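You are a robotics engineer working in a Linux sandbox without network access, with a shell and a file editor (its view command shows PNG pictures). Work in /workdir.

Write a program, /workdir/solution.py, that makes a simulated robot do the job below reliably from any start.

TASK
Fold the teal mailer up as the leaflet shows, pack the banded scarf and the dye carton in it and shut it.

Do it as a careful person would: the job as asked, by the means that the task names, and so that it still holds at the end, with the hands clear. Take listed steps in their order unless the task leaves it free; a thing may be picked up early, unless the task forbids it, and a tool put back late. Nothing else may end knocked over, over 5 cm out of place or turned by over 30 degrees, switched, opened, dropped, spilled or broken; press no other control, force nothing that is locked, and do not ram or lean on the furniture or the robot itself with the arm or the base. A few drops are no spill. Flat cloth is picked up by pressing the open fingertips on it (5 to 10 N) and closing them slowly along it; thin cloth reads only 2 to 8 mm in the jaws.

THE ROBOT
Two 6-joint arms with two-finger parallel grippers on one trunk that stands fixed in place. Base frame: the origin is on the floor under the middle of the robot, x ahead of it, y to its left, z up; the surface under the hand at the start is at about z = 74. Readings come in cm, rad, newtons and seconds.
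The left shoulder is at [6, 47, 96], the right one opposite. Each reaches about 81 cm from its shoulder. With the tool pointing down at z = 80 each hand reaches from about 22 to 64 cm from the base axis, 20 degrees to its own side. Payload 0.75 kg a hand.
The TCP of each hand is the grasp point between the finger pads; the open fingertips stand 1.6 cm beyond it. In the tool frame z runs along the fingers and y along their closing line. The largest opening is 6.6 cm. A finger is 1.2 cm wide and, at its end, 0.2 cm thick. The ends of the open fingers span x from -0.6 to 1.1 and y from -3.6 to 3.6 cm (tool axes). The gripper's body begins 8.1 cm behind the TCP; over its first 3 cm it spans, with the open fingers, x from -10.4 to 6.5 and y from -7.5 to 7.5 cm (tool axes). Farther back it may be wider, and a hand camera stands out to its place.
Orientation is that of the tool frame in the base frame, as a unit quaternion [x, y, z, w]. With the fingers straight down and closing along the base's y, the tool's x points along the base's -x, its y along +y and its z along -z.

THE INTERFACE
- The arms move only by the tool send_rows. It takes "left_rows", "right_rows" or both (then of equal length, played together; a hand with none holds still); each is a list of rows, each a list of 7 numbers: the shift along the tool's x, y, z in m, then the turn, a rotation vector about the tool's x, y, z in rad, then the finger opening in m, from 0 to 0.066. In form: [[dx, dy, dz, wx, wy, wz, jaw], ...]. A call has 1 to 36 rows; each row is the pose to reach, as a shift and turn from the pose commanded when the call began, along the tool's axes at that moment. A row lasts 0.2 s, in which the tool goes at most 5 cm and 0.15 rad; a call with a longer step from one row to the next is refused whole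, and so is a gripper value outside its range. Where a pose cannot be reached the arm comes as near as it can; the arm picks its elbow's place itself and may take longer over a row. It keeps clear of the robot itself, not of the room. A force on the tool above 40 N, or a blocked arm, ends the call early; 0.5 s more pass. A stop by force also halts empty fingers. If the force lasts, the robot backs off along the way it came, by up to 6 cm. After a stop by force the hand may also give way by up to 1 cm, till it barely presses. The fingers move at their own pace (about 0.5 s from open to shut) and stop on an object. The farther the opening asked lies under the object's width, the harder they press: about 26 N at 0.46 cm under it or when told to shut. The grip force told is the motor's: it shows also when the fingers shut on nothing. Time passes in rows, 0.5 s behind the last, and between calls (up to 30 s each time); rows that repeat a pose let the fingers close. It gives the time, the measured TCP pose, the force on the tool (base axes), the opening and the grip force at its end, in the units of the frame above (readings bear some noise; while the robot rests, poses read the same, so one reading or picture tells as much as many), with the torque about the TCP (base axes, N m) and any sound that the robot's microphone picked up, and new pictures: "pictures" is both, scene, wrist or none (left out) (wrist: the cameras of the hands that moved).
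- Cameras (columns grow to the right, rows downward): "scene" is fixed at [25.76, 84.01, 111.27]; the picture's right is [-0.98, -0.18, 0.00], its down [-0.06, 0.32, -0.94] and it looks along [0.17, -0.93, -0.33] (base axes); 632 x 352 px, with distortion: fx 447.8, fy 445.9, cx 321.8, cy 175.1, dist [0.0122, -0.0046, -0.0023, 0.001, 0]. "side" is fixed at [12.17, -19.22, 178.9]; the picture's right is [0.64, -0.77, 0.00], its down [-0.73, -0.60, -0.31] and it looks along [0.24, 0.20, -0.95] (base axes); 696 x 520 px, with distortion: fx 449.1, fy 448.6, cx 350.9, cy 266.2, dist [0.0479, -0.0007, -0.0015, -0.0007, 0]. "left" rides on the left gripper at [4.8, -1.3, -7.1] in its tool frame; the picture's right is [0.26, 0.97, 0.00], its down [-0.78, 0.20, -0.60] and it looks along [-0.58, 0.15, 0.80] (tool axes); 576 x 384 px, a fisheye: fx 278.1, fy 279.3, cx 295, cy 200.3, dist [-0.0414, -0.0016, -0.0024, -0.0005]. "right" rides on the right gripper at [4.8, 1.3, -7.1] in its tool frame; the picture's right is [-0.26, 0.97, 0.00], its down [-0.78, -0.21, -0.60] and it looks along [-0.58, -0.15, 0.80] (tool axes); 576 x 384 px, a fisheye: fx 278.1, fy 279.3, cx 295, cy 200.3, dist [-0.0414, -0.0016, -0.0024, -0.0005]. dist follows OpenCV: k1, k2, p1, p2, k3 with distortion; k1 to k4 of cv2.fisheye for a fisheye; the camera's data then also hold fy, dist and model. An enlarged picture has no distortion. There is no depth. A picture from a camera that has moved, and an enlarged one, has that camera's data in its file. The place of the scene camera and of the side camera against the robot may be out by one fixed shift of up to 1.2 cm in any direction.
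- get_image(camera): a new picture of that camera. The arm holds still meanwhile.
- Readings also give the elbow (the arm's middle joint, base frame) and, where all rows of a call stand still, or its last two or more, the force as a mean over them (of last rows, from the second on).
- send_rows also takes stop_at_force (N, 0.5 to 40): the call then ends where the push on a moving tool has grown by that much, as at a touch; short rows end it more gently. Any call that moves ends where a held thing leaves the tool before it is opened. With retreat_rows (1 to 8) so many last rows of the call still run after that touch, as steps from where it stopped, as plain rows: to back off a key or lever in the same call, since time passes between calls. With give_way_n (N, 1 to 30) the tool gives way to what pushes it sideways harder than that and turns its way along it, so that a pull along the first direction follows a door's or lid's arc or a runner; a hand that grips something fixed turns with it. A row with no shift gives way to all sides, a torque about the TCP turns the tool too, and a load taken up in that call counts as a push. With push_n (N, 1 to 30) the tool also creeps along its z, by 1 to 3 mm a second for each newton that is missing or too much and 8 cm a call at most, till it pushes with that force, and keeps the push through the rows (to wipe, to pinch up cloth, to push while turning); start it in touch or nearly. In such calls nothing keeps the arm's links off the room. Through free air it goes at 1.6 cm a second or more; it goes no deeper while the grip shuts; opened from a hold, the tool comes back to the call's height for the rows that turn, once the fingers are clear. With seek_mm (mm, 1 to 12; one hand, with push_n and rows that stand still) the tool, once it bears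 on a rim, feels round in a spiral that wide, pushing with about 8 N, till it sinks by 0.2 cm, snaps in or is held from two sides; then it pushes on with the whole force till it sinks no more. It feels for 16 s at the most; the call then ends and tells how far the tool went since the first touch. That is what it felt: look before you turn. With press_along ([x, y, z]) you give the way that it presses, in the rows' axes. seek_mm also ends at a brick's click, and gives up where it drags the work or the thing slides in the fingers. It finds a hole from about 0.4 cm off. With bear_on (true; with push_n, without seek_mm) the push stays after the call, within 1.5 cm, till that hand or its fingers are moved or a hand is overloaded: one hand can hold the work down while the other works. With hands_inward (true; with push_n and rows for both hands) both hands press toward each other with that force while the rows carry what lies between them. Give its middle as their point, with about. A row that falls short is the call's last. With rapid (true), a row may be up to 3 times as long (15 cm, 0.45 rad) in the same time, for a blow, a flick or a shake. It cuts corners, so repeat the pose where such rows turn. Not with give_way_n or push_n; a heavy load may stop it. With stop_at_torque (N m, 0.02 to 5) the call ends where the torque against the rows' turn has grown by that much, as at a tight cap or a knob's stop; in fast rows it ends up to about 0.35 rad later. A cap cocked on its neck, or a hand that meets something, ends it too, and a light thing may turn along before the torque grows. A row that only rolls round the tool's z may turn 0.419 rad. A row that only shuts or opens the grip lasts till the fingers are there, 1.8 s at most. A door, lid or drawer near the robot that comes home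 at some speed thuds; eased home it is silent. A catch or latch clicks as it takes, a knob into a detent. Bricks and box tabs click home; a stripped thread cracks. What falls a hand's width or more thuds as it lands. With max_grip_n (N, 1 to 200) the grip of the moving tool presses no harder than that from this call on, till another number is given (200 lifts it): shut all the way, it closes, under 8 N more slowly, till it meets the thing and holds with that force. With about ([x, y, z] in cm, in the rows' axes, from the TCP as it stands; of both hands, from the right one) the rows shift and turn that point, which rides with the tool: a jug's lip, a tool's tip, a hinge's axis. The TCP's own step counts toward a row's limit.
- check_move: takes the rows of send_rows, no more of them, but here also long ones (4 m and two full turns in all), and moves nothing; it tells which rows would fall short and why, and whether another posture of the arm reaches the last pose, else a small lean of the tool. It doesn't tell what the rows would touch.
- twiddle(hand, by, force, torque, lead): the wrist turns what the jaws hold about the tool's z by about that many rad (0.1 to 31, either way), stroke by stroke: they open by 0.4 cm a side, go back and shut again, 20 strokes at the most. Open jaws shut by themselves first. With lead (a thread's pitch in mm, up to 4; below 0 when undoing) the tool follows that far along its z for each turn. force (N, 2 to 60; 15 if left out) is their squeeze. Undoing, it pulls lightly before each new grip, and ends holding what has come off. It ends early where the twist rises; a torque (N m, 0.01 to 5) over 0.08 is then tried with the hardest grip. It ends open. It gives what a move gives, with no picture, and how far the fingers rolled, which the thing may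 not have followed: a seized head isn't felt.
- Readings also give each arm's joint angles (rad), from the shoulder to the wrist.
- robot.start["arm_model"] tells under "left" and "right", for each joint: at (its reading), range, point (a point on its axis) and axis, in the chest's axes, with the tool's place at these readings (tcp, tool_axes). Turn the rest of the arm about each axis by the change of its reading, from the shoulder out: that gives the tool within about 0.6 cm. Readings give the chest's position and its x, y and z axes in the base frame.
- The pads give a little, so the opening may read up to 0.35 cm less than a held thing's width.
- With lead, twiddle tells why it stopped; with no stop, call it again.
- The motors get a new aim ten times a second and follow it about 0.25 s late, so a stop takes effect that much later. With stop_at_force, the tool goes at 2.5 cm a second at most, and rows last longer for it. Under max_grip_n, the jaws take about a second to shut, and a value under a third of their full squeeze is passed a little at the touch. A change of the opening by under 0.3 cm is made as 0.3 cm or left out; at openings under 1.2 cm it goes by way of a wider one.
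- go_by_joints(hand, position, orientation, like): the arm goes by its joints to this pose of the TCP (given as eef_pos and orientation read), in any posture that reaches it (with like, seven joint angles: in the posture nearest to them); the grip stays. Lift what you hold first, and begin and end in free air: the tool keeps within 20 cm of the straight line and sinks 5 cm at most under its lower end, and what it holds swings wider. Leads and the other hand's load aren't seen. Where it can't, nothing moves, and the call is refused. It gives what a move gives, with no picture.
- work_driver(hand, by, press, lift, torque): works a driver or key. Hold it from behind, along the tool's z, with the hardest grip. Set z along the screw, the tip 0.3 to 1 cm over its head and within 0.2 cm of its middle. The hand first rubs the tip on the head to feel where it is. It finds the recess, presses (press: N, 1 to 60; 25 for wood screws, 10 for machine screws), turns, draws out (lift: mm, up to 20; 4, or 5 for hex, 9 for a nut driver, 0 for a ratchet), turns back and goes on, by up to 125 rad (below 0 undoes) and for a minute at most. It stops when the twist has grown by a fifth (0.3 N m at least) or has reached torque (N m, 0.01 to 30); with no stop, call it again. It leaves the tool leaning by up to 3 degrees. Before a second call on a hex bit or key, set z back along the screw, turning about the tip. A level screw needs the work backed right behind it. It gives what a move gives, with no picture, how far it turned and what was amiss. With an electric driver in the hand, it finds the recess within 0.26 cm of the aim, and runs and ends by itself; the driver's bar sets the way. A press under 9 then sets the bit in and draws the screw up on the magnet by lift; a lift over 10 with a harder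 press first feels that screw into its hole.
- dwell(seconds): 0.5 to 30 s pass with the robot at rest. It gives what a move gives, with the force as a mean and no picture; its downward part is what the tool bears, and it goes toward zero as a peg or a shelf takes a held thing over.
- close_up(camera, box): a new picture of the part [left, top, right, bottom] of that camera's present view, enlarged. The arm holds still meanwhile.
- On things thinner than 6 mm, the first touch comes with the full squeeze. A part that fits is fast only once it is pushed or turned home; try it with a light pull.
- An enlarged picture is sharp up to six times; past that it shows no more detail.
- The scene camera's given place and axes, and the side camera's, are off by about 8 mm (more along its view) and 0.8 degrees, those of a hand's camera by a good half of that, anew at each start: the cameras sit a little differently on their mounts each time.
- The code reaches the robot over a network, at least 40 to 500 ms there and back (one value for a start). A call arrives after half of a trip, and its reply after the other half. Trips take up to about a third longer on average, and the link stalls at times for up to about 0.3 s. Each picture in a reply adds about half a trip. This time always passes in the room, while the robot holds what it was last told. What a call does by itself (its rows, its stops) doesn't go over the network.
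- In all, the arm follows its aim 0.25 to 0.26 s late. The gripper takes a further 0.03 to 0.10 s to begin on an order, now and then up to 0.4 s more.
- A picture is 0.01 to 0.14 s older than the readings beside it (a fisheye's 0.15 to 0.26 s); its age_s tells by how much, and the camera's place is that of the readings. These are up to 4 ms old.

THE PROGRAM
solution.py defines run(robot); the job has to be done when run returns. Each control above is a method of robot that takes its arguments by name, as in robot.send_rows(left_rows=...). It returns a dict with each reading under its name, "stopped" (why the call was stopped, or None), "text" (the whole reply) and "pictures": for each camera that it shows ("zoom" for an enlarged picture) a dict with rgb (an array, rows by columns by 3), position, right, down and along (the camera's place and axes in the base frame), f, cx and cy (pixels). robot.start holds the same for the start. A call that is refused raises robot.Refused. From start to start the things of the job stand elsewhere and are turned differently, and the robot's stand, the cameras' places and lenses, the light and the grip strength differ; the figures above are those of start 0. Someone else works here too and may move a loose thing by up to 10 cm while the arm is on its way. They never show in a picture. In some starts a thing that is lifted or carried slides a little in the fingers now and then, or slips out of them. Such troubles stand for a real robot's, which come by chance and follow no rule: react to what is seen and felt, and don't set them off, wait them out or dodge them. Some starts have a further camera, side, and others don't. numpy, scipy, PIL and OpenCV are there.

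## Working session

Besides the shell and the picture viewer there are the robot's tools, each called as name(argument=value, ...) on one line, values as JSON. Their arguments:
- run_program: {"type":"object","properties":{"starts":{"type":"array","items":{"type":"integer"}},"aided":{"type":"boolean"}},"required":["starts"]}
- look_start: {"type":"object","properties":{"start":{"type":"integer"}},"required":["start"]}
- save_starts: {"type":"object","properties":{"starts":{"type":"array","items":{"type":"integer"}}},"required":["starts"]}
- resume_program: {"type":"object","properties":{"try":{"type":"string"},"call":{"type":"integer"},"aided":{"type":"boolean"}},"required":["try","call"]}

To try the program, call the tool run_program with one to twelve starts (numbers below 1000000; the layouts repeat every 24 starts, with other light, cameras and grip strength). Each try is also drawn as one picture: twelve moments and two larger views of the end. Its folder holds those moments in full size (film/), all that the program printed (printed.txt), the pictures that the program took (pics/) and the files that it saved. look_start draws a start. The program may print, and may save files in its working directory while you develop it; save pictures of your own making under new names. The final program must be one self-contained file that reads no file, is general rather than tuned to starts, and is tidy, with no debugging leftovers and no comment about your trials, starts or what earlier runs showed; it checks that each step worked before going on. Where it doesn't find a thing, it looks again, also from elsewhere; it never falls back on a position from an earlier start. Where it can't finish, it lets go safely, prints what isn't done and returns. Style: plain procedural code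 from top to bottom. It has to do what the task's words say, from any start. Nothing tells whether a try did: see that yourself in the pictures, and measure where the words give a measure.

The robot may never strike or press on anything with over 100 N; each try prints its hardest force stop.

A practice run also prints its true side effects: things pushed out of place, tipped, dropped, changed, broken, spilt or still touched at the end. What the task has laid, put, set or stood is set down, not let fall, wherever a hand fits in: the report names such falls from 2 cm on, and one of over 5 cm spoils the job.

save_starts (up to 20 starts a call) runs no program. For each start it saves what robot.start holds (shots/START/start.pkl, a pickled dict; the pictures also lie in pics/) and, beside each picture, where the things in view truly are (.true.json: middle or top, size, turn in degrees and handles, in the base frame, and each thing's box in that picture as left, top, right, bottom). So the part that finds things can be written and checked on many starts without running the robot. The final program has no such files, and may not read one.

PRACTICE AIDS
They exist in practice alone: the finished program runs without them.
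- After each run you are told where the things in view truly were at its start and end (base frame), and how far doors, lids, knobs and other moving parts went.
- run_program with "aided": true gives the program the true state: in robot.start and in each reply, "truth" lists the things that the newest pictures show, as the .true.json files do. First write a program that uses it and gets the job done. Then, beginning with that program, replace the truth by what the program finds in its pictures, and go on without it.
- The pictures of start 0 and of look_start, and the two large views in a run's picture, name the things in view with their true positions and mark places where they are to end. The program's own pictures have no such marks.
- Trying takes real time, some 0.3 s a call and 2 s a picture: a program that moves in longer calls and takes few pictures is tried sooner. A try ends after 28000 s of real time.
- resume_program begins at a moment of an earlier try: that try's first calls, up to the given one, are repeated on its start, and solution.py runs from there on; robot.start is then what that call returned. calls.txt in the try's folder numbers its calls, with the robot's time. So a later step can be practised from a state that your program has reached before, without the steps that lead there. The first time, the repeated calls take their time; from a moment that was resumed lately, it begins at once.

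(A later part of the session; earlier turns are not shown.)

```bash
cd /workdir && ls && cat src/a_head.py src/b_arm.py
```

```text
an1.py
an2.py
an3.py
build.sh
cal20.pkl
dry.py
exp
fing.py
geo0.py
kin.py
last.sh
lib0.py
map0.py
model.py
outl.py
pics
poses.pkl
rect0.py
runs
shots
solution.py
src
start0
summ.py
"""Folds a roll-end tuck-top mailer, packs a scarf and a dye carton in it and shuts it. Lengths are in cm."""
from types import SimpleNamespace

import cv2
import numpy as np
from scipy.ndimage import map_coordinates
from scipy.spatial.transform import Rotation

HANDS = ("left", "right")
SIDE = {"left": -1, "right": 1}
TABLE = 74.0
UP = np.array([0.0, 0.0, 1.0])
OPEN = 6.6

W = SimpleNamespace(robot=None, arm={}, pose=None, angle={}, reply=None)


# ---------------------------------------------------------------- geometry

def unit(v):
    v = np.asarray(v, float)
    return v / np.linalg.norm(v)


def turn(v):
    """Rotation matrix of a rotation vector."""
    a = np.sqrt(v[0] * v[0] + v[1] * v[1] + v[2] * v[2])
    if a < 1e-12:
        return np.eye(3)
    k = np.array([[0, -v[2], v[1]], [v[2], 0, -v[0]], [-v[1], v[0], 0]]) / a
    return np.eye(3) + np.sin(a) * k + (1 - np.cos(a)) * k @ k


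def turn_of(matrix):
    return Rotation.from_matrix(matrix).as_rotvec()


def about(axis, degrees):
    return turn(unit(axis) * np.radians(degrees))


def project(cam, points):
    d = (np.asarray(points) - cam["position"]) @ cam["R"]
    x, y, z = d[..., 0], d[..., 1], d[..., 2]
    k = cam.get("dist", np.zeros(5))
    if cam.get("model") == "fisheye":
        r = np.hypot(x, y) + 1e-9
        t = np.arctan2(r, z)
        t2 = np.minimum(t, 1.6) ** 2
        s = t * (1 + t2 * (k[0] + t2 * (k[1] + t2 * (k[2] + t2 * k[3])))) / r
        u, v = x * s, y * s
    else:
        z = np.maximum(z, 1e-3)
        x, y = x / z, y / z
        r2 = np.minimum(x * x + y * y, 2)
        s = 1 + r2 * (k[0] + r2 * (k[1] + r2 * k[4]))
        u = x * s + 2 * k[2] * x * y + k[3] * (r2 + 2 * x * x)
        v = y * s + k[2] * (r2 + 2 * y * y) + 2 * k[3] * x * y
    return np.stack([cam["cx"] + cam["f"] * u, cam["cy"] + cam.get("fy", cam["f"]) * v], -1)


def camera_of(picture):
    u, _, vt = np.linalg.svd(np.array([picture["right"], picture["down"], picture["along"]], float).T)
    return dict(picture, R=u @ vt, position=np.array(picture["position"], float))


def nudged(cam, d):
    return dict(cam, position=cam["position"] + d[:3], R=turn(d[3:]) @ cam["R"])


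def sample(image, uv):
    return map_coordinates(image, [uv[..., 1], uv[..., 0]], order=1, mode="nearest")


# ---------------------------------------------------------------- the arms

JOINTS = [0, 1, 3, 4, 5, 6]
FRICTION = np.array([0.003, 0.017, 0.007, 0.003, 0.003, 0.005])
BACKLASH = np.radians([0.22, 0.2, 0.25, 0.4, 0.25, 0.8])


def make_arm(start, hand):
    model = start["arm_model"][hand]
    chest = np.array(start["chest position"], float).round(1)
    axes = np.array(model["axis"])[JOINTS]
    return SimpleNamespace(
        q0=np.array(model["at"])[JOINTS], point=np.array(model["point"])[JOINTS] + chest,
        axis=axes / np.linalg.norm(axes, axis=1)[:, None], range=np.array(model["range"])[JOINTS],
        tcp=np.array(model["tcp"]) + chest, tool=Rotation.from_matrix(np.array(model["tool_axes"]).T).as_matrix(),
        q=np.array(start[hand + "_joint angles"])[JOINTS], offset=np.zeros(6), slack=np.zeros(6), bias=np.zeros(6),
        friction=FRICTION.copy(), jaw=start[hand + "_grip_width"], mount=None, goal=None,
        command=(np.array(start[hand + "_eef_pos"]), Rotation.from_quat(start[hand + "_orientation"]).as_matrix()))


def forward(arm, q):
    """TCP position, tool axes, Jacobian and joint places at the joint angles q."""
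    rot, shift, axes, points = np.eye(3), np.zeros(3), [], []
    for i in range(6):
        axes.append(rot @ arm.axis[i])
        points.append(rot @ arm.point[i] + shift)
        step = turn(arm.axis[i] * (q[i] - arm.q0[i]))
        shift = shift + rot @ (arm.point[i] - step @ arm.point[i])
        rot = rot @ step
    p, axes, points = rot @ arm.tcp + shift, np.array(axes), np.array(points)
    return p, rot @ arm.tool, np.vstack([np.cross(axes, p - points).T, axes.T]), points


def inverse(arm, p, rot, q):
    q = np.array(q, float)
    for _ in range(60):
        p1, r1, jac, _ = forward(arm, q)
        miss = np.r_[p - p1, turn_of(rot @ r1.T) * 20]
        if np.linalg.norm(miss) < 2e-3:
            break
        jac[3:] *= 20
        d = np.linalg.solve(jac.T @ jac + 0.05 * np.eye(6), jac.T @ miss)
        q = np.clip(q + d * min(1, 0.3 / np.abs(d).max()), arm.range[:, 0] + 0.03, arm.range[:, 1] - 0.03)
    return q, np.linalg.norm(miss)


def true_joints(arm):
    return arm.q + arm.offset + arm.slack


def tool_pose(hand):
    return forward(W.arm[hand], true_joints(W.arm[hand]))[:2]


def take_readings(reply):
    W.reply = reply
    for hand, arm in W.arm.items():
        q = np.array(reply[hand + "_joint angles"])[JOINTS]
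        step = q - arm.q
        if np.abs(step).max() > 0.0025:
            arm.slack = np.clip(arm.slack - step, -BACKLASH, BACKLASH)
        arm.q = q


def densify(arm, path, speed, spin):
    """Rows of (position, axes, jaw) from the arm's last goal through the path's poses."""
    rows, (p0, r0), jaw0 = [], arm.goal, arm.jaw
    for p, rot, jaw in path:
        jaw = jaw0 if jaw is None else jaw
        w = turn_of(rot @ r0.T)
        n = int(max(1, np.ceil(np.linalg.norm(p - p0) / speed), np.ceil(np.linalg.norm(w) / spin)))
        rows += [(p0 + (p - p0) * k / n, turn(w * k / n) @ r0, jaw0 + (jaw - jaw0) * k / n) for k in range(1, n + 1)]
        p0, r0, jaw0 = p, rot, jaw
    return rows


def motor_rows(arm, rows):
    """The poses to command so that the links, which trail by friction and backlash, follow the rows."""
    band = arm.friction + BACKLASH
    last = true_joints(arm)
    sent = inverse(arm, *arm.command, arm.q)[0]
    lead = np.clip(sent + arm.offset - arm.bias - last, -band, band)
    out, before = [], arm.command
    for p, rot, jaw in rows:
        q, miss = inverse(arm, p, rot, last)
        if miss > 0.3:
            raise Stuck(f"a pose is out of reach ({np.degrees(q).round()})")
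        lead = np.clip(lead + 5 * (q - last), -band, band)
        last = q
        p1, r1 = forward(arm, q - arm.offset + arm.bias + lead)[:2]
        w = turn_of(r1 @ before[1].T)
        n = int(max(1, np.ceil(np.linalg.norm(p1 - before[0]) / 4.9), np.ceil(np.linalg.norm(w) / 0.147)))
        out += [(before[0] + (p1 - before[0]) * k / n, turn(w * k / n) @ before[1], jaw) for k in range(1, n + 1)]
        before = (p1, r1)
    return out, last


def play(paths, speed=3.0, spin=0.11, hold=0, free=False, **options):
    """Moves the hands along paths of true poses. In free air the miss at the end refines the motor model."""
    plans = {hand: motor_rows(W.arm[hand], densify(W.arm[hand], path, speed, spin)) for hand, path in paths.items()}
    before = {hand: true_joints(W.arm[hand]) for hand in paths}
    count = max(len(rows) for rows, _ in plans.values()) + hold
    pictures = options.pop("pictures", None)
    for first in range(0, count, 36):
        call = dict(options)
        for hand, (rows, _) in plans.items():
            arm = W.arm[hand]
            part = [rows[min(k, len(rows) - 1)] for k in range(first, min(first + 36, count))]
            p0, r0 = arm.command
            call[hand + "_rows"] = [[*(r0.T @ (p - p0) / 100).tolist(), *turn_of(r0.T @ rot).tolist(), jaw / 100]
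                                    for p, rot, jaw in part]
            arm.command, arm.jaw = part[-1][:2], part[-1][2]
        if pictures and first + 36 >= count:
            call["pictures"] = pictures
        take_readings(W.robot.send_rows(**call))
        if W.reply["stopped"]:
            break
    for hand, (_, q) in plans.items():
        arm = W.arm[hand]
        arm.goal = paths[hand][-1][:2]
        if W.reply["stopped"]:
            arm.command = forward(arm, arm.q + arm.bias)[:2]
            arm.goal = tool_pose(hand)
        elif free:
            arm.bias += 0.5 * np.clip(q - true_joints(arm), -0.03, 0.03) * (np.abs(q - before[hand]) > 0.01)
    return W.reply


class Stuck(Exception):
    """The job cannot go on."""
```

```bash
cd /workdir && cat src/c_model.py src/d_cal.py src/x_dev.py exp/e2.py build.sh
```

```text
# ---------------------------------------------------------------- the mailer
# Its frame: origin in the middle of the bottom, x to the right side wall, y to the lid.

HALF = 0.15


def mirrored(half):
    return half + [(-x, y) for x, y in half[::-1]]


def make_panels():
    """name: (parent, point on the crease, direction of the crease, outline in the flat blank)"""
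    ear = [(9.0, 5.97), (13.76, 5.97), (14.17, 6.4), (14.17, 10.09), (11.68, 11.49), (9.0, 11.66)]
    notch = [(0.0, -10.8), (0.55, -10.94), (0.95, -11.33), (1.1, -11.86)]
    corner = [(7.7, 26.28), (7.55, 27.05), (7.09, 27.78), (6.33, 28.29), (5.62, 28.44)]
    wing = [(8.22, 12.23), (9.02, 12.32), (9.9, 12.68), (10.76, 13.27), (11.76, 14.26), (12.65, 15.39),
            (13.52, 16.78), (13.52, 20.25), (8.22, 22.13)]
    panels = {
        "base": (None, None, None, mirrored([(9.33, -5.65), (9.33, 5.65)])),
        "front": ("base", (0, -5.65), (-1, 0), mirrored(notch + [(9.0, -11.86), (9.0, -5.65)])[:-1]),
        "back": ("base", (0, 5.65), (1, 0), mirrored([(9.0, 5.65), (9.0, 11.96)])),
        "lid": ("back", (0, 11.96), (1, 0), mirrored([(8.22, 11.96), (8.22, 22.86)])),
        "tuck": ("lid", (0, 22.86), (1, 0), mirrored([(7.7, 22.86)] + corner))}
    for hand, s in SIDE.items():
        for name, parent, x, outline in (
                ("outer", "base", 9.33, [(9.33, -5.75), (15.63, -5.75), (15.63, 5.75), (9.33, 5.75)]),
                ("top", hand + " outer", 15.63, [(15.63, -5.33), (16.3, -5.32), (16.3, 5.32), (15.63, 5.33)]),
                ("inner", hand + " top", 16.3, [(16.3, -5.32), (22.3, -5.03), (22.3, 5.03), (16.3, 5.32)]),
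                ("front ear", "front", 9.0, [(x, -y) for x, y in ear[::-1]]),
                ("back ear", "back", 9.0, ear),
                ("wing", "lid", 8.22, wing)):
            panels[hand + " " + name] = (parent, (s * x, 0), (0, -s), [(s * a, b) for a, b in outline][::s])
    return panels


PANELS = make_panels()
SLOTS = [[(x - 0.25, y - 1.2), (x - 0.25, y + 1.2), (x + 0.25, y + 1.2), (x + 0.25, y - 1.2)]
         for x in (-8.65, 8.65) for y in (-2.96, 2.96)]


def mailer_axes(pose=None):
    return about(UP, np.degrees((W.pose if pose is None else pose)[2]))


def in_world(points, pose=None):
    """Base-frame place of points given in the mailer's frame, with z from the table."""
    pose = W.pose if pose is None else pose
    return np.asarray(points, float) @ mailer_axes(pose).T + [pose[0], pose[1], TABLE]


def in_mailer(points):
    return (np.asarray(points, float) - [W.pose[0], W.pose[1], TABLE]) @ mailer_axes()


def flat_outline():
    """Points on the cut edges of the flat blank's upper face, and the outward normals there."""
    outlines = [np.array(p[3], np.float32) for p in PANELS.values()]
    points, normals = [], []
    for i, outline in enumerate(outlines + [np.array(s) for s in SLOTS]):
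        for a, b in zip(outline, np.roll(outline, -1, 0)):
            length = np.linalg.norm(b - a)
            normal = np.array([b[1] - a[1], a[0] - b[0]]) / length
            for s in np.arange(0.2, length - 0.19, 0.25) if length > 0.6 else []:
                q = a + (b - a) * s / length
                on_tab = abs(q[0]) > 22.2 and 1.6 < abs(q[1]) < 4.3
                beside = tuple(map(float, q + 0.08 * normal))
                joined = i < len(outlines) and any(cv2.pointPolygonTest(o, beside, False) >= 0 for o in outlines)
                if not on_tab and not joined:
                    points.append([*q, 2 * HALF])
                    normals.append([*normal, 0])
    return np.array(points), np.array(normals)


FLAT_POINTS, FLAT_NORMALS = flat_outline()


# ---------------------------------------------------------------- seeing the fingers and the flat blank

def finger_corners(jaw, s):
    """Corners of the last 3.2 cm of a finger in the tool frame: four at its end, four behind."""
    y = jaw / 2
    return np.array([(0.87, y, 1.6), (0.87, y + 0.21, 1.6), (-0.11, y + 0.21, 1.6), (-0.11, y, 1.6),
                     (1.52, y + 0.31, -1.6), (1.52, y + 1.57, -1.6), (-1.25, y + 1.57, -1.6),
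                     (-1.25, y + 0.31, -1.6)]) * [1, s, 1]


def finger_silhouette(jaw, eye):
    """Points on the fingers' outline as seen from eye, with the edge's direction and the way out of the finger."""
    faces = [(0, 1, 2, 3), (0, 1, 5, 4), (1, 2, 6, 5), (2, 3, 7, 6), (3, 0, 4, 7)]
    found = []
    for s in (1, -1):
        c = finger_corners(jaw, s)
        facing = []
        for f in faces:
            n = np.cross(c[f[2]] - c[f[0]], c[f[3]] - c[f[1]])
            facing.append(n @ (c[f[0]] - c.mean(0)) * (n @ (eye - c[f[0]])) > 0)
        for i in range(5):
            for j in range(i):
                ends = c[sorted(set(faces[i]) & set(faces[j]))]
                if len(ends) == 2 and facing[i] != facing[j] and np.linalg.norm(ends[1] - ends[0]) > 0.5:
                    along = unit(ends[1] - ends[0])
                    found += [(p, along, unit(p - c.mean(0)))
                              for p in np.linspace(ends[0] + 0.15 * along, ends[1] - 0.15 * along, 12)]
    return [np.array(a) for a in zip(*found)]


def edge_normals(cam, points, along, outward):
    uv = project(cam, points)
    n = (project(cam, points + 0.02 * along) - uv)[:, ::-1] * [1, -1]
    n /= np.linalg.norm(n, axis=1)[:, None] + 1e-9
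    return uv, n * np.sign(np.sum(n * (project(cam, points + 0.02 * outward) - uv), 1))[:, None]


def find_drop(image, uv, normal, reach, ratio):
    """Where, within reach pixels along each normal, the image falls most steeply to under ratio of its value."""
    steps = np.arange(-reach - 3, reach + 3.1, 0.5)
    profile = sample(image, uv[:, None] + steps[None, :, None] * normal[:, None])
    fall = profile[:, :-4] - profile[:, 4:]
    score = fall[:, 4:-4] * (profile[:, 10:-2] < ratio * profile[:, :-12]) / (1 + (steps[6:-6] / reach) ** 2)
    k, i = score.argmax(1) + 4, np.arange(len(uv))
    a, b, c = fall[i, k - 1], fall[i, k], fall[i, k + 1]
    shift = steps[k + 2] + np.clip(0.25 * (a - c) / np.minimum(a - 2 * b + c, -1e-3), -0.5, 0.5)
    return uv + shift[:, None] * normal, score.max(1)


def align_camera(cam, points, seen, normal, weight, scale, stiffness, home=None):
    """Moves the camera so that the points fall on the edges seen. Gives it, the misses and the information matrix."""
    for _ in range(3):
        miss = np.sum((project(cam, points) - seen) * normal, 1)
        jac = np.array([np.sum((project(nudged(cam, d), points) - seen) * normal, 1) - miss
                        for d in np.eye(6) * 1e-4]).T / 1e-4
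        w = weight / (1 + (miss / scale) ** 2)
        info = jac.T @ (jac * w[:, None])
        away = np.r_[cam["position"] - home["position"], turn_of(cam["R"] @ home["R"].T)] if home else np.zeros(6)
        cam = nudged(cam, -np.linalg.solve(info + np.diag(stiffness), jac.T @ (w * miss) + stiffness * away))
    return cam, miss, info


def fit_mount(reply, hand):
    """The hand camera's true place in the tool frame, from the fingers in its picture."""
    home = camera_of(reply["pictures"][hand])
    rot = Rotation.from_quat(reply[hand + "_orientation"]).as_matrix()
    home.update(position=rot.T @ (home["position"] - reply[hand + "_eef_pos"]), R=rot.T @ home["R"])
    bright = cv2.GaussianBlur(home["rgb"][..., 1].astype(np.float32), (0, 0), 0.6)
    cam = home
    for reach in (30, 25, 15, 8, 4, 3, 2):
        points, along, outward = finger_silhouette(reply[hand + "_grip_width"], cam["position"])
        uv, normal = edge_normals(cam, points, along, outward)
        seen, score = find_drop(bright, uv, -normal, reach, 0.65)
        cam, miss, _ = align_camera(cam, points, seen, normal, score > 12, reach / 4,
                                    np.array([0.25, 0.25, 0.25, 1e4, 1e4, 1e4]), home)
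    return cam["position"], cam["R"], np.mean((np.abs(miss) < 0.8) & (score > 12))


def hand_camera(hand, picture):
    p, rot = tool_pose(hand)
    place, axes = W.arm[hand].mount
    return dict(picture, position=p + rot @ place, R=rot @ axes)


def fit_flat(cam, pose, reaches=(30, 20, 12, 8, 5, 3, 3)):
    """The camera's true place against the flat blank, how many edge points agree, and the information matrix."""
    rgb = cv2.GaussianBlur(cam["rgb"].astype(np.float32), (0, 0), 0.7)
    teal, bright = np.clip(rgb[..., 1] - rgb[..., 0], 0, None), rgb.max(2)
    points, outward = in_world(FLAT_POINTS, pose), FLAT_NORMALS @ mailer_axes(pose).T
    for reach in reaches:
        uv, normal = edge_normals(cam, points, np.cross(UP, outward), outward)
        seen, score = find_drop(teal, uv, normal, reach, 0.45)
        good = ((score > 10) & (seen > 3).all(1) & (seen < np.array(teal.shape[::-1]) - 4).all(1)
                & (sample(bright, seen + 7 * normal) > 60))
        cam, miss, info = align_camera(cam, points, seen, normal, good, reach / 5, np.array([5, 5, 5, 500, 500, 500.0]))
    return cam, int((good & (np.abs(miss) < 1)).sum()), info


import pickle, json, time
np.set_printoptions(precision=2, suppress=True, linewidth=200)
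def frame(along, closing):
    z = unit(along); y = unit(np.asarray(closing, float) - z * (z @ np.asarray(closing, float)))
    return np.array([np.cross(y, z), y, z]).T
def lean(az, tilt, housing):
    """tool tilted from vertical toward azimuth az (mailer frame); its housing faces azimuth housing"""
    return about([np.sin(np.radians(az)), -np.cos(np.radians(az)), 0], tilt) @ about(UP, housing) @ np.diag([-1.0, 1, -1])
def mir(h, az): return az if h == 'left' else 180 - az
def at(p, R, jaw, point=None, s=0):
    point = np.array([0.38, s * (jaw / 2 + 0.1), 1.6]) if point is None else np.asarray(point)
    Rw = mailer_axes() @ R
    return (in_world(p) - Rw @ point, Rw, jaw)
def tip(h, s=0):
    p, R = tool_pose(h)
    return in_mailer(p + R @ np.array([0.38, s * (W.reply[h + '_grip_width'] / 2 + 0.1), 1.6]))
def truth(r=None):
    r = r or W.reply
    return {t['name'].replace('teal mailer ', ''): t for t in r.get('truth', [])}
def tpose(r=None):
    T = truth(r); m = T['teal mailer']; a = np.radians(m['yaw'])
    for n, sg in (('back wall', 1), ('front wall', -1)):
        if n in T:
            d = (np.array(T[n]['pivot']) - m['centre']) * sg; b = np.arctan2(d[1], d[0]) - np.pi / 2
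            a = a + np.pi * np.round((b - a) / np.pi); break
    if 'left outer wall' in T and 'right outer wall' in T:
        d = np.array(T['right outer wall']['pivot']) - T['left outer wall']['pivot']; a = np.arctan2(d[1], d[0])
    return np.array([m['centre'][0], m['centre'][1], a])
def short(n): return ''.join(w[0] for w in n.split()) if ' ' in n else n
def tstr(r=None):
    T = truth(r)
    s = ' '.join(f"{short(n)}={t['now']:.0f}" for n, t in sorted(T.items()) if 'now' in t and abs(t['now']) > 0.5)
    if 'teal mailer' in T:
        m = T['teal mailer']; s += f" | M {in_mailer(m['centre'])} yaw {(m['yaw']-np.degrees(W.pose[2])+90)%180-90:.0f} tilt {m.get('tilt')}"
    return s
def say(tag, h=None, s=0):
    o = f"[{W.reply['clock']:.0f}] {tag}"
    for hh in ([h] if h else HANDS): o += f" {hh[0]}:tip {tip(hh, s)} F {mailer_axes().T @ np.array(W.reply[hh + '_force'])} g {W.reply[hh+'_grip_width']}"
    print(o, tstr(), ('STOP ' + W.reply['stopped'][:90]) if W.reply['stopped'] else '', W.reply.get('sound', '') )
def zoom(name, P, rad, cam='scene'):
    c = camera_of(W.cams[cam]); P = in_world(P); u = project(c, P); s = rad * c['f'] / np.linalg.norm(P - c['position']); H, Wd = c['rgb'].shape[:2]
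    r = W.robot.close_up(camera=cam, box=[float(max(0, u[0] - s * Wd / H)), float(max(0, u[1] - s)), float(min(Wd, u[0] + s * Wd / H)), float(min(H, u[1] + s))])
    cv2.imwrite('z_' + name + '.png', r['pictures']['zoom']['rgb'][:, :, ::-1]); return r
def save_state(name):
    st = {k: v for k, v in vars(W).items() if k not in ('robot',)}
    pickle.dump(st, open(name + '.state', 'wb')); print('STATE', name, 'clock', W.reply['clock'])
def load_state(robot, path):
    vars(W).update(pickle.load(open(path, 'rb'))); W.robot = robot
def dev_begin(robot):
    W.robot = robot; W.reply = robot.start; W.cams = robot.start['pictures']
    W.pose = tpose(robot.start)
    for h in HANDS:
        arm = W.arm[h] = make_arm(robot.start, h)
        m = fit_mount(robot.start, h); arm.mount = m[:2]; print(h, 'mount', m[0], m[2])
    for h in HANDS:
        p = [36.0, -SIDE[h] * 22.0, 96.0]
        take_readings(robot.go_by_joints(hand=h, position=p, orientation=[0, 1, 0, 0]))
        W.arm[h].command = W.arm[h].goal = (np.array(p), np.diag([-1.0, 1, -1]))
def dev_calibrate(views):
    from scipy.optimize import least_squares
    data = {h: [] for h in HANDS}
    for v in views:
        r = play({h: [at(*v[h], OPEN)] for h in v}, hold=2, free=True, pictures='wrist')
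        for h in v:
            arm = W.arm[h]; c0 = hand_camera(h, r['pictures'][h])
            c, n, info = max((fit_flat(nudged(c0, np.r_[0, 0, 0, np.random.randn(3) * 0.04 * (k > 0)]), W.pose) for k in range(4 if len(data[h]) < 2 else 1)), key=lambda o: o[1])
            pe = c['position'] - c['R'] @ arm.mount[1].T @ arm.mount[0]
            if n: print(h, n, 'pred err', pe - tool_pose(h)[0], 'track err', tool_pose(h)[0] - arm.goal[0], 'bias', np.degrees(arm.bias))
            if n > 120: data[h].append((arm.q.copy(), arm.slack.copy(), pe, c['R'] @ arm.mount[1].T))
            def f(x):
                o = []
                for q, sl, p, R in data[h]:
                    p1, R1 = forward(arm, q + sl + x)[:2]; o.append(np.r_[p1 - p, turn_of(R1 @ R.T) * 10])
                return np.r_[np.ravel(o), x * 3]
            arm.offset = least_squares(f, arm.offset).x
    print({h: np.degrees(W.arm[h].offset) for h in HANDS})
    return data

def std_cal():
    V=[((14,2,14),30,5,90),((10,-2,9),-20,25,40),((14,2,8),90,25,30),((11,-3,10),-60,20,-20),((13,-2,7),-20,30,70),((13,2,7),30,10,10),((14,0,6),100,20,80)]
    return dev_calibrate([{h:((SIDE[h]*p[0],p[1],p[2]), lean(mir(h,az),t,mir(h,ho))) for h in HANDS} for p,az,t,ho in V])
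LOG=[]
_take=take_readings
def take_readings(reply):
    _take(reply); LOG.append(({h:(a.command,a.offset.copy(),a.bias.copy()) for h,a in W.arm.items()},{k:v for k,v in reply.items() if k not in('pictures','text')}))
def peek(tag,h=None,s=0,cam='scene'):
    r=W.robot.get_image(camera=cam); W.reply=dict(W.reply,truth=r.get('truth',[])); say(tag,h,s)
def hold_down(h,force):
    arm=W.arm[h]; d=arm.command[1].T@(-UP)
    take_readings(W.robot.send_rows(**{h+'_rows':[[0,0,0,0,0,0,arm.jaw/100]]*5},push_n=force,press_along=d.tolist(),bear_on=True))
def low_finger(R): return -1 if R[2,1]>0 else 1
def run(robot):
  try:
    dev_begin(robot); std_cal(); save_state('cal')
    R=lean(150,25,170); L=lean(0,25,90); s=low_finger(L); Y=8.3
    play({'right':[at((3,Y,2),R,OPEN)],'left':[at((-16,Y,3),L,OPEN,s=s)]},free=True)
    play({'right':[at((3,Y,0.5),R,OPEN)]},speed=0.5); say('near','right')
    hold_down('right',15); say('press','right'); print(W.reply['text'][:0],[k for k in W.reply if k not in robot.start])
    save_state('held')
    def arc(a,r): return (-9-r*np.cos(np.radians(a)),Y,0.12+r*np.sin(np.radians(a)))
    def look(tag): peek(tag,'left',s,'left')
    play({'left':[at((-14.9,Y,1),L,OPEN,s=s)]},free=True,speed=1)
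    play({'left':[at((-14.9,Y,-0.15),L,OPEN,s=s)]},speed=0.4); say('down','left',s); z=tip('left',s)[2]+0.03
    play({'left':[at((-14.9,Y,z),L,OPEN,s=s),at((-13.9,Y,z),L,OPEN,s=s)]},speed=0.3); look('in')
    play({'left':[at(arc(a,4.85),L,OPEN,s=s) for a in range(5,21,5)]},speed=0.5); look('20')
    play({'left':[at(arc(a,4.8),L,OPEN,s=s) for a in range(25,46,5)]},speed=0.5); look('45')
    play({'left':[at(arc(45,7),L,OPEN,s=s)]},speed=1); look('rel')
    robot.dwell(seconds=5); look('rel+5')
    save_state('lifted')
    L=lean(0,50,90)
    play({'left':[at((-16,Y,3),L,OPEN,s=s),at((-15,Y,0.4),L,OPEN,s=s),at((-12.8,Y,0.4),L,OPEN,s=s)]},speed=1); look('under')
    for top in (60,90,120,150):
        play({'left':[at(arc(a,3.8),lean(0,50-min(a,120)/4,90),OPEN,s=s) for a in range(10,top+1,10)]},speed=1); look(f'at {top}')
        play({'left':[at(arc(a,3.8),lean(0,50-min(a,120)/4,90),OPEN,s=s) for a in range(top,9,-10)]},speed=1.5); look(f'rel {top}')
    robot.dwell(seconds=10); look('+10')
    robot.dwell(seconds=30); look('+40')
  finally: pickle.dump((robot.start,LOG),open('log.pkl','wb'))
#!/bin/bash
# usage: build.sh exp.py
cd /workdir; cat src/[a-w]_*.py src/x_dev.py $1 > solution.py; python3 -c "import ast;ast.parse(open('solution.py').read())"
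```

```bash
cd /workdir && cat runs/009_start7/calls.txt | cut -c1-150 | head -50; ls runs/009_start7 runs/009_start7/*/ | head -100; cat runs/009_start7/printed.txt | tail -40; cat dry.py
```

```text
1 1.3 s go_by_joints
2 2.5 s go_by_joints
3 5.0 s send_rows
4 8.7 s send_rows
5 11.9 s send_rows
6 15.5 s send_rows
7 20.1 s send_rows
8 23.9 s send_rows
9 27.7 s send_rows
10 31.1 s send_rows
11 32.4 s send_rows
12 34.1 s send_rows
13 35.4 s send_rows
14 36.7 s send_rows
15 38.6 s send_rows
16 38.7 s get_image
17 40.3 s send_rows
18 40.5 s get_image
19 42.3 s send_rows
20 42.5 s get_image
21 43.8 s send_rows
22 44.0 s get_image
23 49.8 s dwell
24 50.0 s get_image
25 52.7 s send_rows
26 52.9 s get_image
27 54.9 s send_rows
28 55.1 s get_image
29 57.2 s send_rows
30 57.4 s get_image
31 60.2 s send_rows
32 60.4 s get_image
33 63.0 s send_rows
34 63.2 s get_image
35 66.4 s send_rows
36 66.5 s get_image
37 69.7 s send_rows
38 69.9 s get_image
39 73.5 s send_rows
40 73.7 s get_image
41 78.0 s send_rows
42 78.2 s get_image
43 89.0 s dwell
44 89.1 s get_image
45 119.9 s dwell
46 120.1 s get_image
runs/009_start7:
cal.state
calls.txt
film
film.png
held.state
lifted.state
log.pkl
pics
printed.txt
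solution.py

runs/009_start7/film/:
00_0s.png
01_5s.png
02_20s.png
03_28s.png
04_34s.png
05_40s.png
06_55s.png
07_60s.png
08_66s.png
09_74s.png
10_120s.png
11_120s.png

runs/009_start7/pics/:
000_left.json
000_left.png
000_right.json
000_right.png
000_scene.json
000_scene.png
000_side.json
000_side.png
003_left.json
003_left.png
003_right.json
003_right.png
005_left.json
005_left.png
005_right.json
005_right.png
006_left.json
006_left.png
006_right.json
006_right.png
008_left.json
008_left.png
008_right.json
008_right.png
009_left.json
009_left.png
009_right.json
009_right.png
011_left.json
011_left.png
011_right.json
011_right.png
012_left.json
012_left.png
012_right.json
012_right.png
021_left.json
021_left.png
024_left.json
024_left.png
026_left.json
026_left.png
028_left.json
028_left.png
031_left.json
031_left.png
033_left.json
033_left.png
036_left.json
036_left.png
038_left.json
038_left.png
041_left.json
041_left.png
043_left.json
043_left.png
046_left.json
046_left.png
048_left.json
048_left.png
051_left.json
051_left.png
053_left.json
053_left.png
056_left.json
056_left.png
059_left.json
059_left.png
left mount [ 4.79 -1.18 -7.  ] 1.0
right mount [ 5.02  1.62 -7.52] 0.9861111111111112
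left 396 pred err [-0.1   0.31 -0.06] track err [-0.3   0.25 -0.94] bias [ 0.03 -0.61 -0.13 -0.03 -0.12  0.04]
right 377 pred err [-0.22  0.81 -0.19] track err [-0.28 -0.45 -1.48] bias [ 0.04 -0.68 -0.18 -0.02  0.   -0.08]
left 427 pred err [ 0.05 -0.    0.12] track err [-0.4   0.29 -0.55] bias [ 0.12 -0.92 -0.33 -0.08 -0.31  0.33]
right 419 pred err [ 0.29 -0.35 -0.03] track err [-0.24 -0.19 -1.01] bias [ 0.01 -1.18 -0.25 -0.02 -0.01  0.07]
left 404 pred err [-0.13 -0.34  0.34] track err [-0.13  0.05 -0.34] bias [ 0.05 -1.23 -0.19 -0.31 -0.58  0.3 ]
right 350 pred err [0.11 0.04 0.32] track err [-0.08 -0.44 -0.54] bias [ 0.06 -1.37 -0.4  -0.01 -0.23  0.08]
left 383 pred err [-0.   -0.06  0.11] track err [ 0.28  0.04 -0.01] bias [ 0.07 -1.13 -0.26 -0.11 -0.16  0.29]
right 405 pred err [ 0.04 -0.19 -0.04] track err [0.1  0.09 0.15] bias [ 0.05 -1.41 -0.16  0.06 -0.33  0.05]
left 493 pred err [ 0.1  -0.    0.15] track err [0.12 0.1  0.01] bias [ 0.09 -1.08 -0.26  0.07 -0.03 -0.08]
right 492 pred err [ 0.08 -0.08  0.02] track err [-0.02  0.02 -0.31] bias [ 0.   -1.6  -0.12  0.11 -0.22 -0.13]
left 474 pred err [ 0.16 -0.28  0.26] track err [-0.05 -0.08  0.07] bias [ 0.06 -1.08 -0.19 -0.04 -0.17  0.24]
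right 422 pred err [-0.15  0.03 -0.14] track err [0.12 0.1  0.23] bias [ 0.05 -1.44 -0.23  0.02  0.07 -0.04]
left 255 pred err [0.07 0.02 0.09] track err [-0.02 -0.17 -0.1 ] bias [-0.1  -1.08 -0.    0.04 -0.32  0.03]
right 260 pred err [0.05 0.01 0.13] track err [-0.06 -0.    0.02] bias [ 0.02 -1.53 -0.01 -0.08 -0.29  0.08]
{'left': array([-1.34, -0.07, -0.27,  2.79,  1.12, -6.58]), 'right': array([ 1.26,  0.08,  0.12, -2.44, -1.5 ,  2.55])}
STATE cal clock 27.7
[32] near r:tip [2.73 8.48 1.07] F [ 16.46 -14.48   8.4 ] g 6.6  | M [-0.19  0.11  0.1 ] yaw -0 tilt 0  
[34] press r:tip [2.34 8.9  1.16] F [ 16.97 -14.41  16.8 ] g 6.6  | M [-0.67  0.45  0.1 ] yaw -0 tilt 0  
 ['left_mean force', 'right_mean force', 'right_still pressing with', "right joints allow a turn about the tool's z of"]
STATE held clock 34.1
[37] down l:tip [-14.74   8.46   0.4 ] F [-6.51 -7.93 14.8 ] g 6.6  | M [-0.76  0.56  0.1 ] yaw -0 tilt 0  
[39] in l:tip [-14.     8.41   0.47] F [-7.71 -9.15  6.  ] g 6.6  | M [-0.75  0.66  0.1 ] yaw -0 tilt 0  
[40] 20 l:tip [-13.58   8.16   1.48] F [-0.57 -0.96 -6.6 ] g 6.6  | M [-0.75  0.66  0.1 ] yaw -0 tilt 0  
[42] 45 l:tip [-12.44   8.21   3.33] F [-0.54 -1.86 -6.8 ] g 6.6  | M [-0.85  0.67  0.1 ] yaw -0 tilt 0  
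[44] rel l:tip [-13.93   8.28   4.85] F [ 6.01  9.27 -6.5 ] g 6.6  | M [-0.85  0.67  0.1 ] yaw -0 tilt 0  
[44] rel+5 l:tip [-13.93   8.28   4.85] F [ 6.01  9.27 -6.5 ] g 6.6  | M [-0.85  0.67  0.1 ] yaw -0 tilt 0  
STATE lifted clock 43.8
[53] under l:tip [-12.71   8.81   0.51] F [-4.93 -6.85  7.9 ] g 6.57  | M [-0.85  0.67  0.1 ] yaw -0 tilt 0  
[55] at 60 l:tip [-10.9    8.11   3.23] F [-1.43 -0.29 -5.4 ] g 6.6  | M [-0.85  0.67  0.1 ] yaw -0 tilt 0  
[57] rel 60 l:tip [-12.9    8.33   0.68] F [1.22 0.21 2.8 ] g 6.6  | M [-0.85  0.67  0.1 ] yaw -0 tilt 0  
[60] at 90 l:tip [-9.01  8.    3.39] F [-7.03 -9.5   2.5 ] g 6.6  | M [-0.84  0.77  0.1 ] yaw -0 tilt 0  
[63] rel 90 l:tip [-12.75   8.36   0.57] F [1.54 1.79 4.3 ] g 6.6  | M [-0.84  0.77  0.1 ] yaw -0 tilt 0  
[66] at 120 l:tip [-9.48 10.15  3.8 ] F [-32.93  -7.15  12.7 ] g 6.6 row=1 | M [-0.71  1.26  0.2 ] yaw -0 tilt 0  
[70] rel 120 l:tip [-12.76   8.33   0.65] F [1.82 1.57 3.1 ] g 6.6 row=1 | M [-0.71  1.26  0.2 ] yaw -0 tilt 0  
[74] at 150 l:tip [-9.04 10.87  3.58] F [-13.7   -3.48   6.9 ] g 6.6 row=1 | M [-0.48  1.64  0.2 ] yaw -0 tilt 0 STOP stopped in row 15 (left hand): the force on the tool passed its limit at 40 N (the reading 
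[78] rel 150 l:tip [-12.94   8.03   0.51] F [1.73 2.98 3.  ] g 6.6  | M [-0.38  1.63  0.1 ] yaw -0 tilt 0  
[78] +10 l:tip [-12.94   8.03   0.51] F [1.73 2.98 3.  ] g 6.6  | M [-0.38  1.63  0.1 ] yaw -0 tilt 0  
[78] +40 l:tip [-12.94   8.03   0.51] F [1.73 2.98 3.  ] g 6.6  | M [-0.38  1.63  0.1 ] yaw -0 tilt 0  
import sys, pickle, json, glob, numpy as np, types
from scipy.spatial.transform import Rotation
src=open('/workdir/solution.py').read(); S=types.ModuleType('S'); exec(compile(src,'solution.py','exec'),S.__dict__)
class Fake:
    class Refused(Exception): pass
    def __init__(s,i):
        s.start=pickle.load(open(f'/workdir/shots/{i}/start.pkl','rb')); th={}
        for f in glob.glob(f'/workdir/shots/{i}/pics/*.true.json'):
            for t in json.load(open(f))['things']: th[t['name']]=t
        s.start['truth']=list(th.values()); s.arm={h:S.make_arm(s.start,h) for h in S.HANDS}; s.t=0; s.log=[]
    def rep(s):
        r={'stopped':None,'clock':s.t,'pictures':s.start['pictures'],'text':''}
        for h,a in s.arm.items():
            p,R=S.forward(a,a.q)[:2]; r.update({h+'_eef_pos':p.tolist(),h+'_orientation':Rotation.from_matrix(R).as_quat().tolist(),h+'_joint angles':np.insert(a.q,2,0).tolist(),h+'_force':[0,0,0],h+'_grip_width':a.jaw,h+'_finger_force':0})
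        return r
    def go_by_joints(s,hand,position,orientation,like=None):
        a=s.arm[hand]; a.command=(np.array(position,float),Rotation.from_quat(orientation).as_matrix()); a.q=S.inverse(a,*a.command,a.q if like is None else np.array(like)[S.JOINTS])[0]; return s.rep()
    def send_rows(s,**k):
        worst=''
        for h,a in s.arm.items():
            if h+'_rows' not in k: continue
            p0,R0=a.command; m5=9; dq=0
            for r in k[h+'_rows']:
                a.command=(p0+R0@np.array(r[:3])*100,R0@S.turn(np.array(r[3:6]))); q,e=S.inverse(a,*a.command,a.q); a.jaw=r[6]*100
                dq=max(dq,abs(q-a.q).max()); a.q=q; m5=min(m5,abs(q[4]))
            if VERB or dq>0.35 or m5<0.2: print(f'    {h} q',np.degrees(a.q).round(),'min q5',round(np.degrees(m5)),'max dq',round(np.degrees(dq)))
            n=len(k[h+'_rows'])
        s.t+=n*0.2+0.7; return s.rep()
    def close_up(s,**k): return {'pictures':{'zoom':{'rgb':np.zeros((2,2,3),'u1')}}}
    def get_image(s,**k): return s.rep()
    def dwell(s,seconds): s.t+=seconds; return s.rep()
VERB='-v' in sys.argv
if __name__=='__main__':
    import os; os.makedirs('/tmp/dry',exist_ok=True); os.chdir('/tmp/dry')
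    S.fit_flat=lambda c,pose,**k:(S.nudged(c,np.zeros(6)),0,np.eye(6)); S.DRY=True
    S.FRICTION*=0; S.BACKLASH*=0
    if not VERB: S.say=lambda *a,**k:None
    S.run(Fake(int(sys.argv[1])))
```

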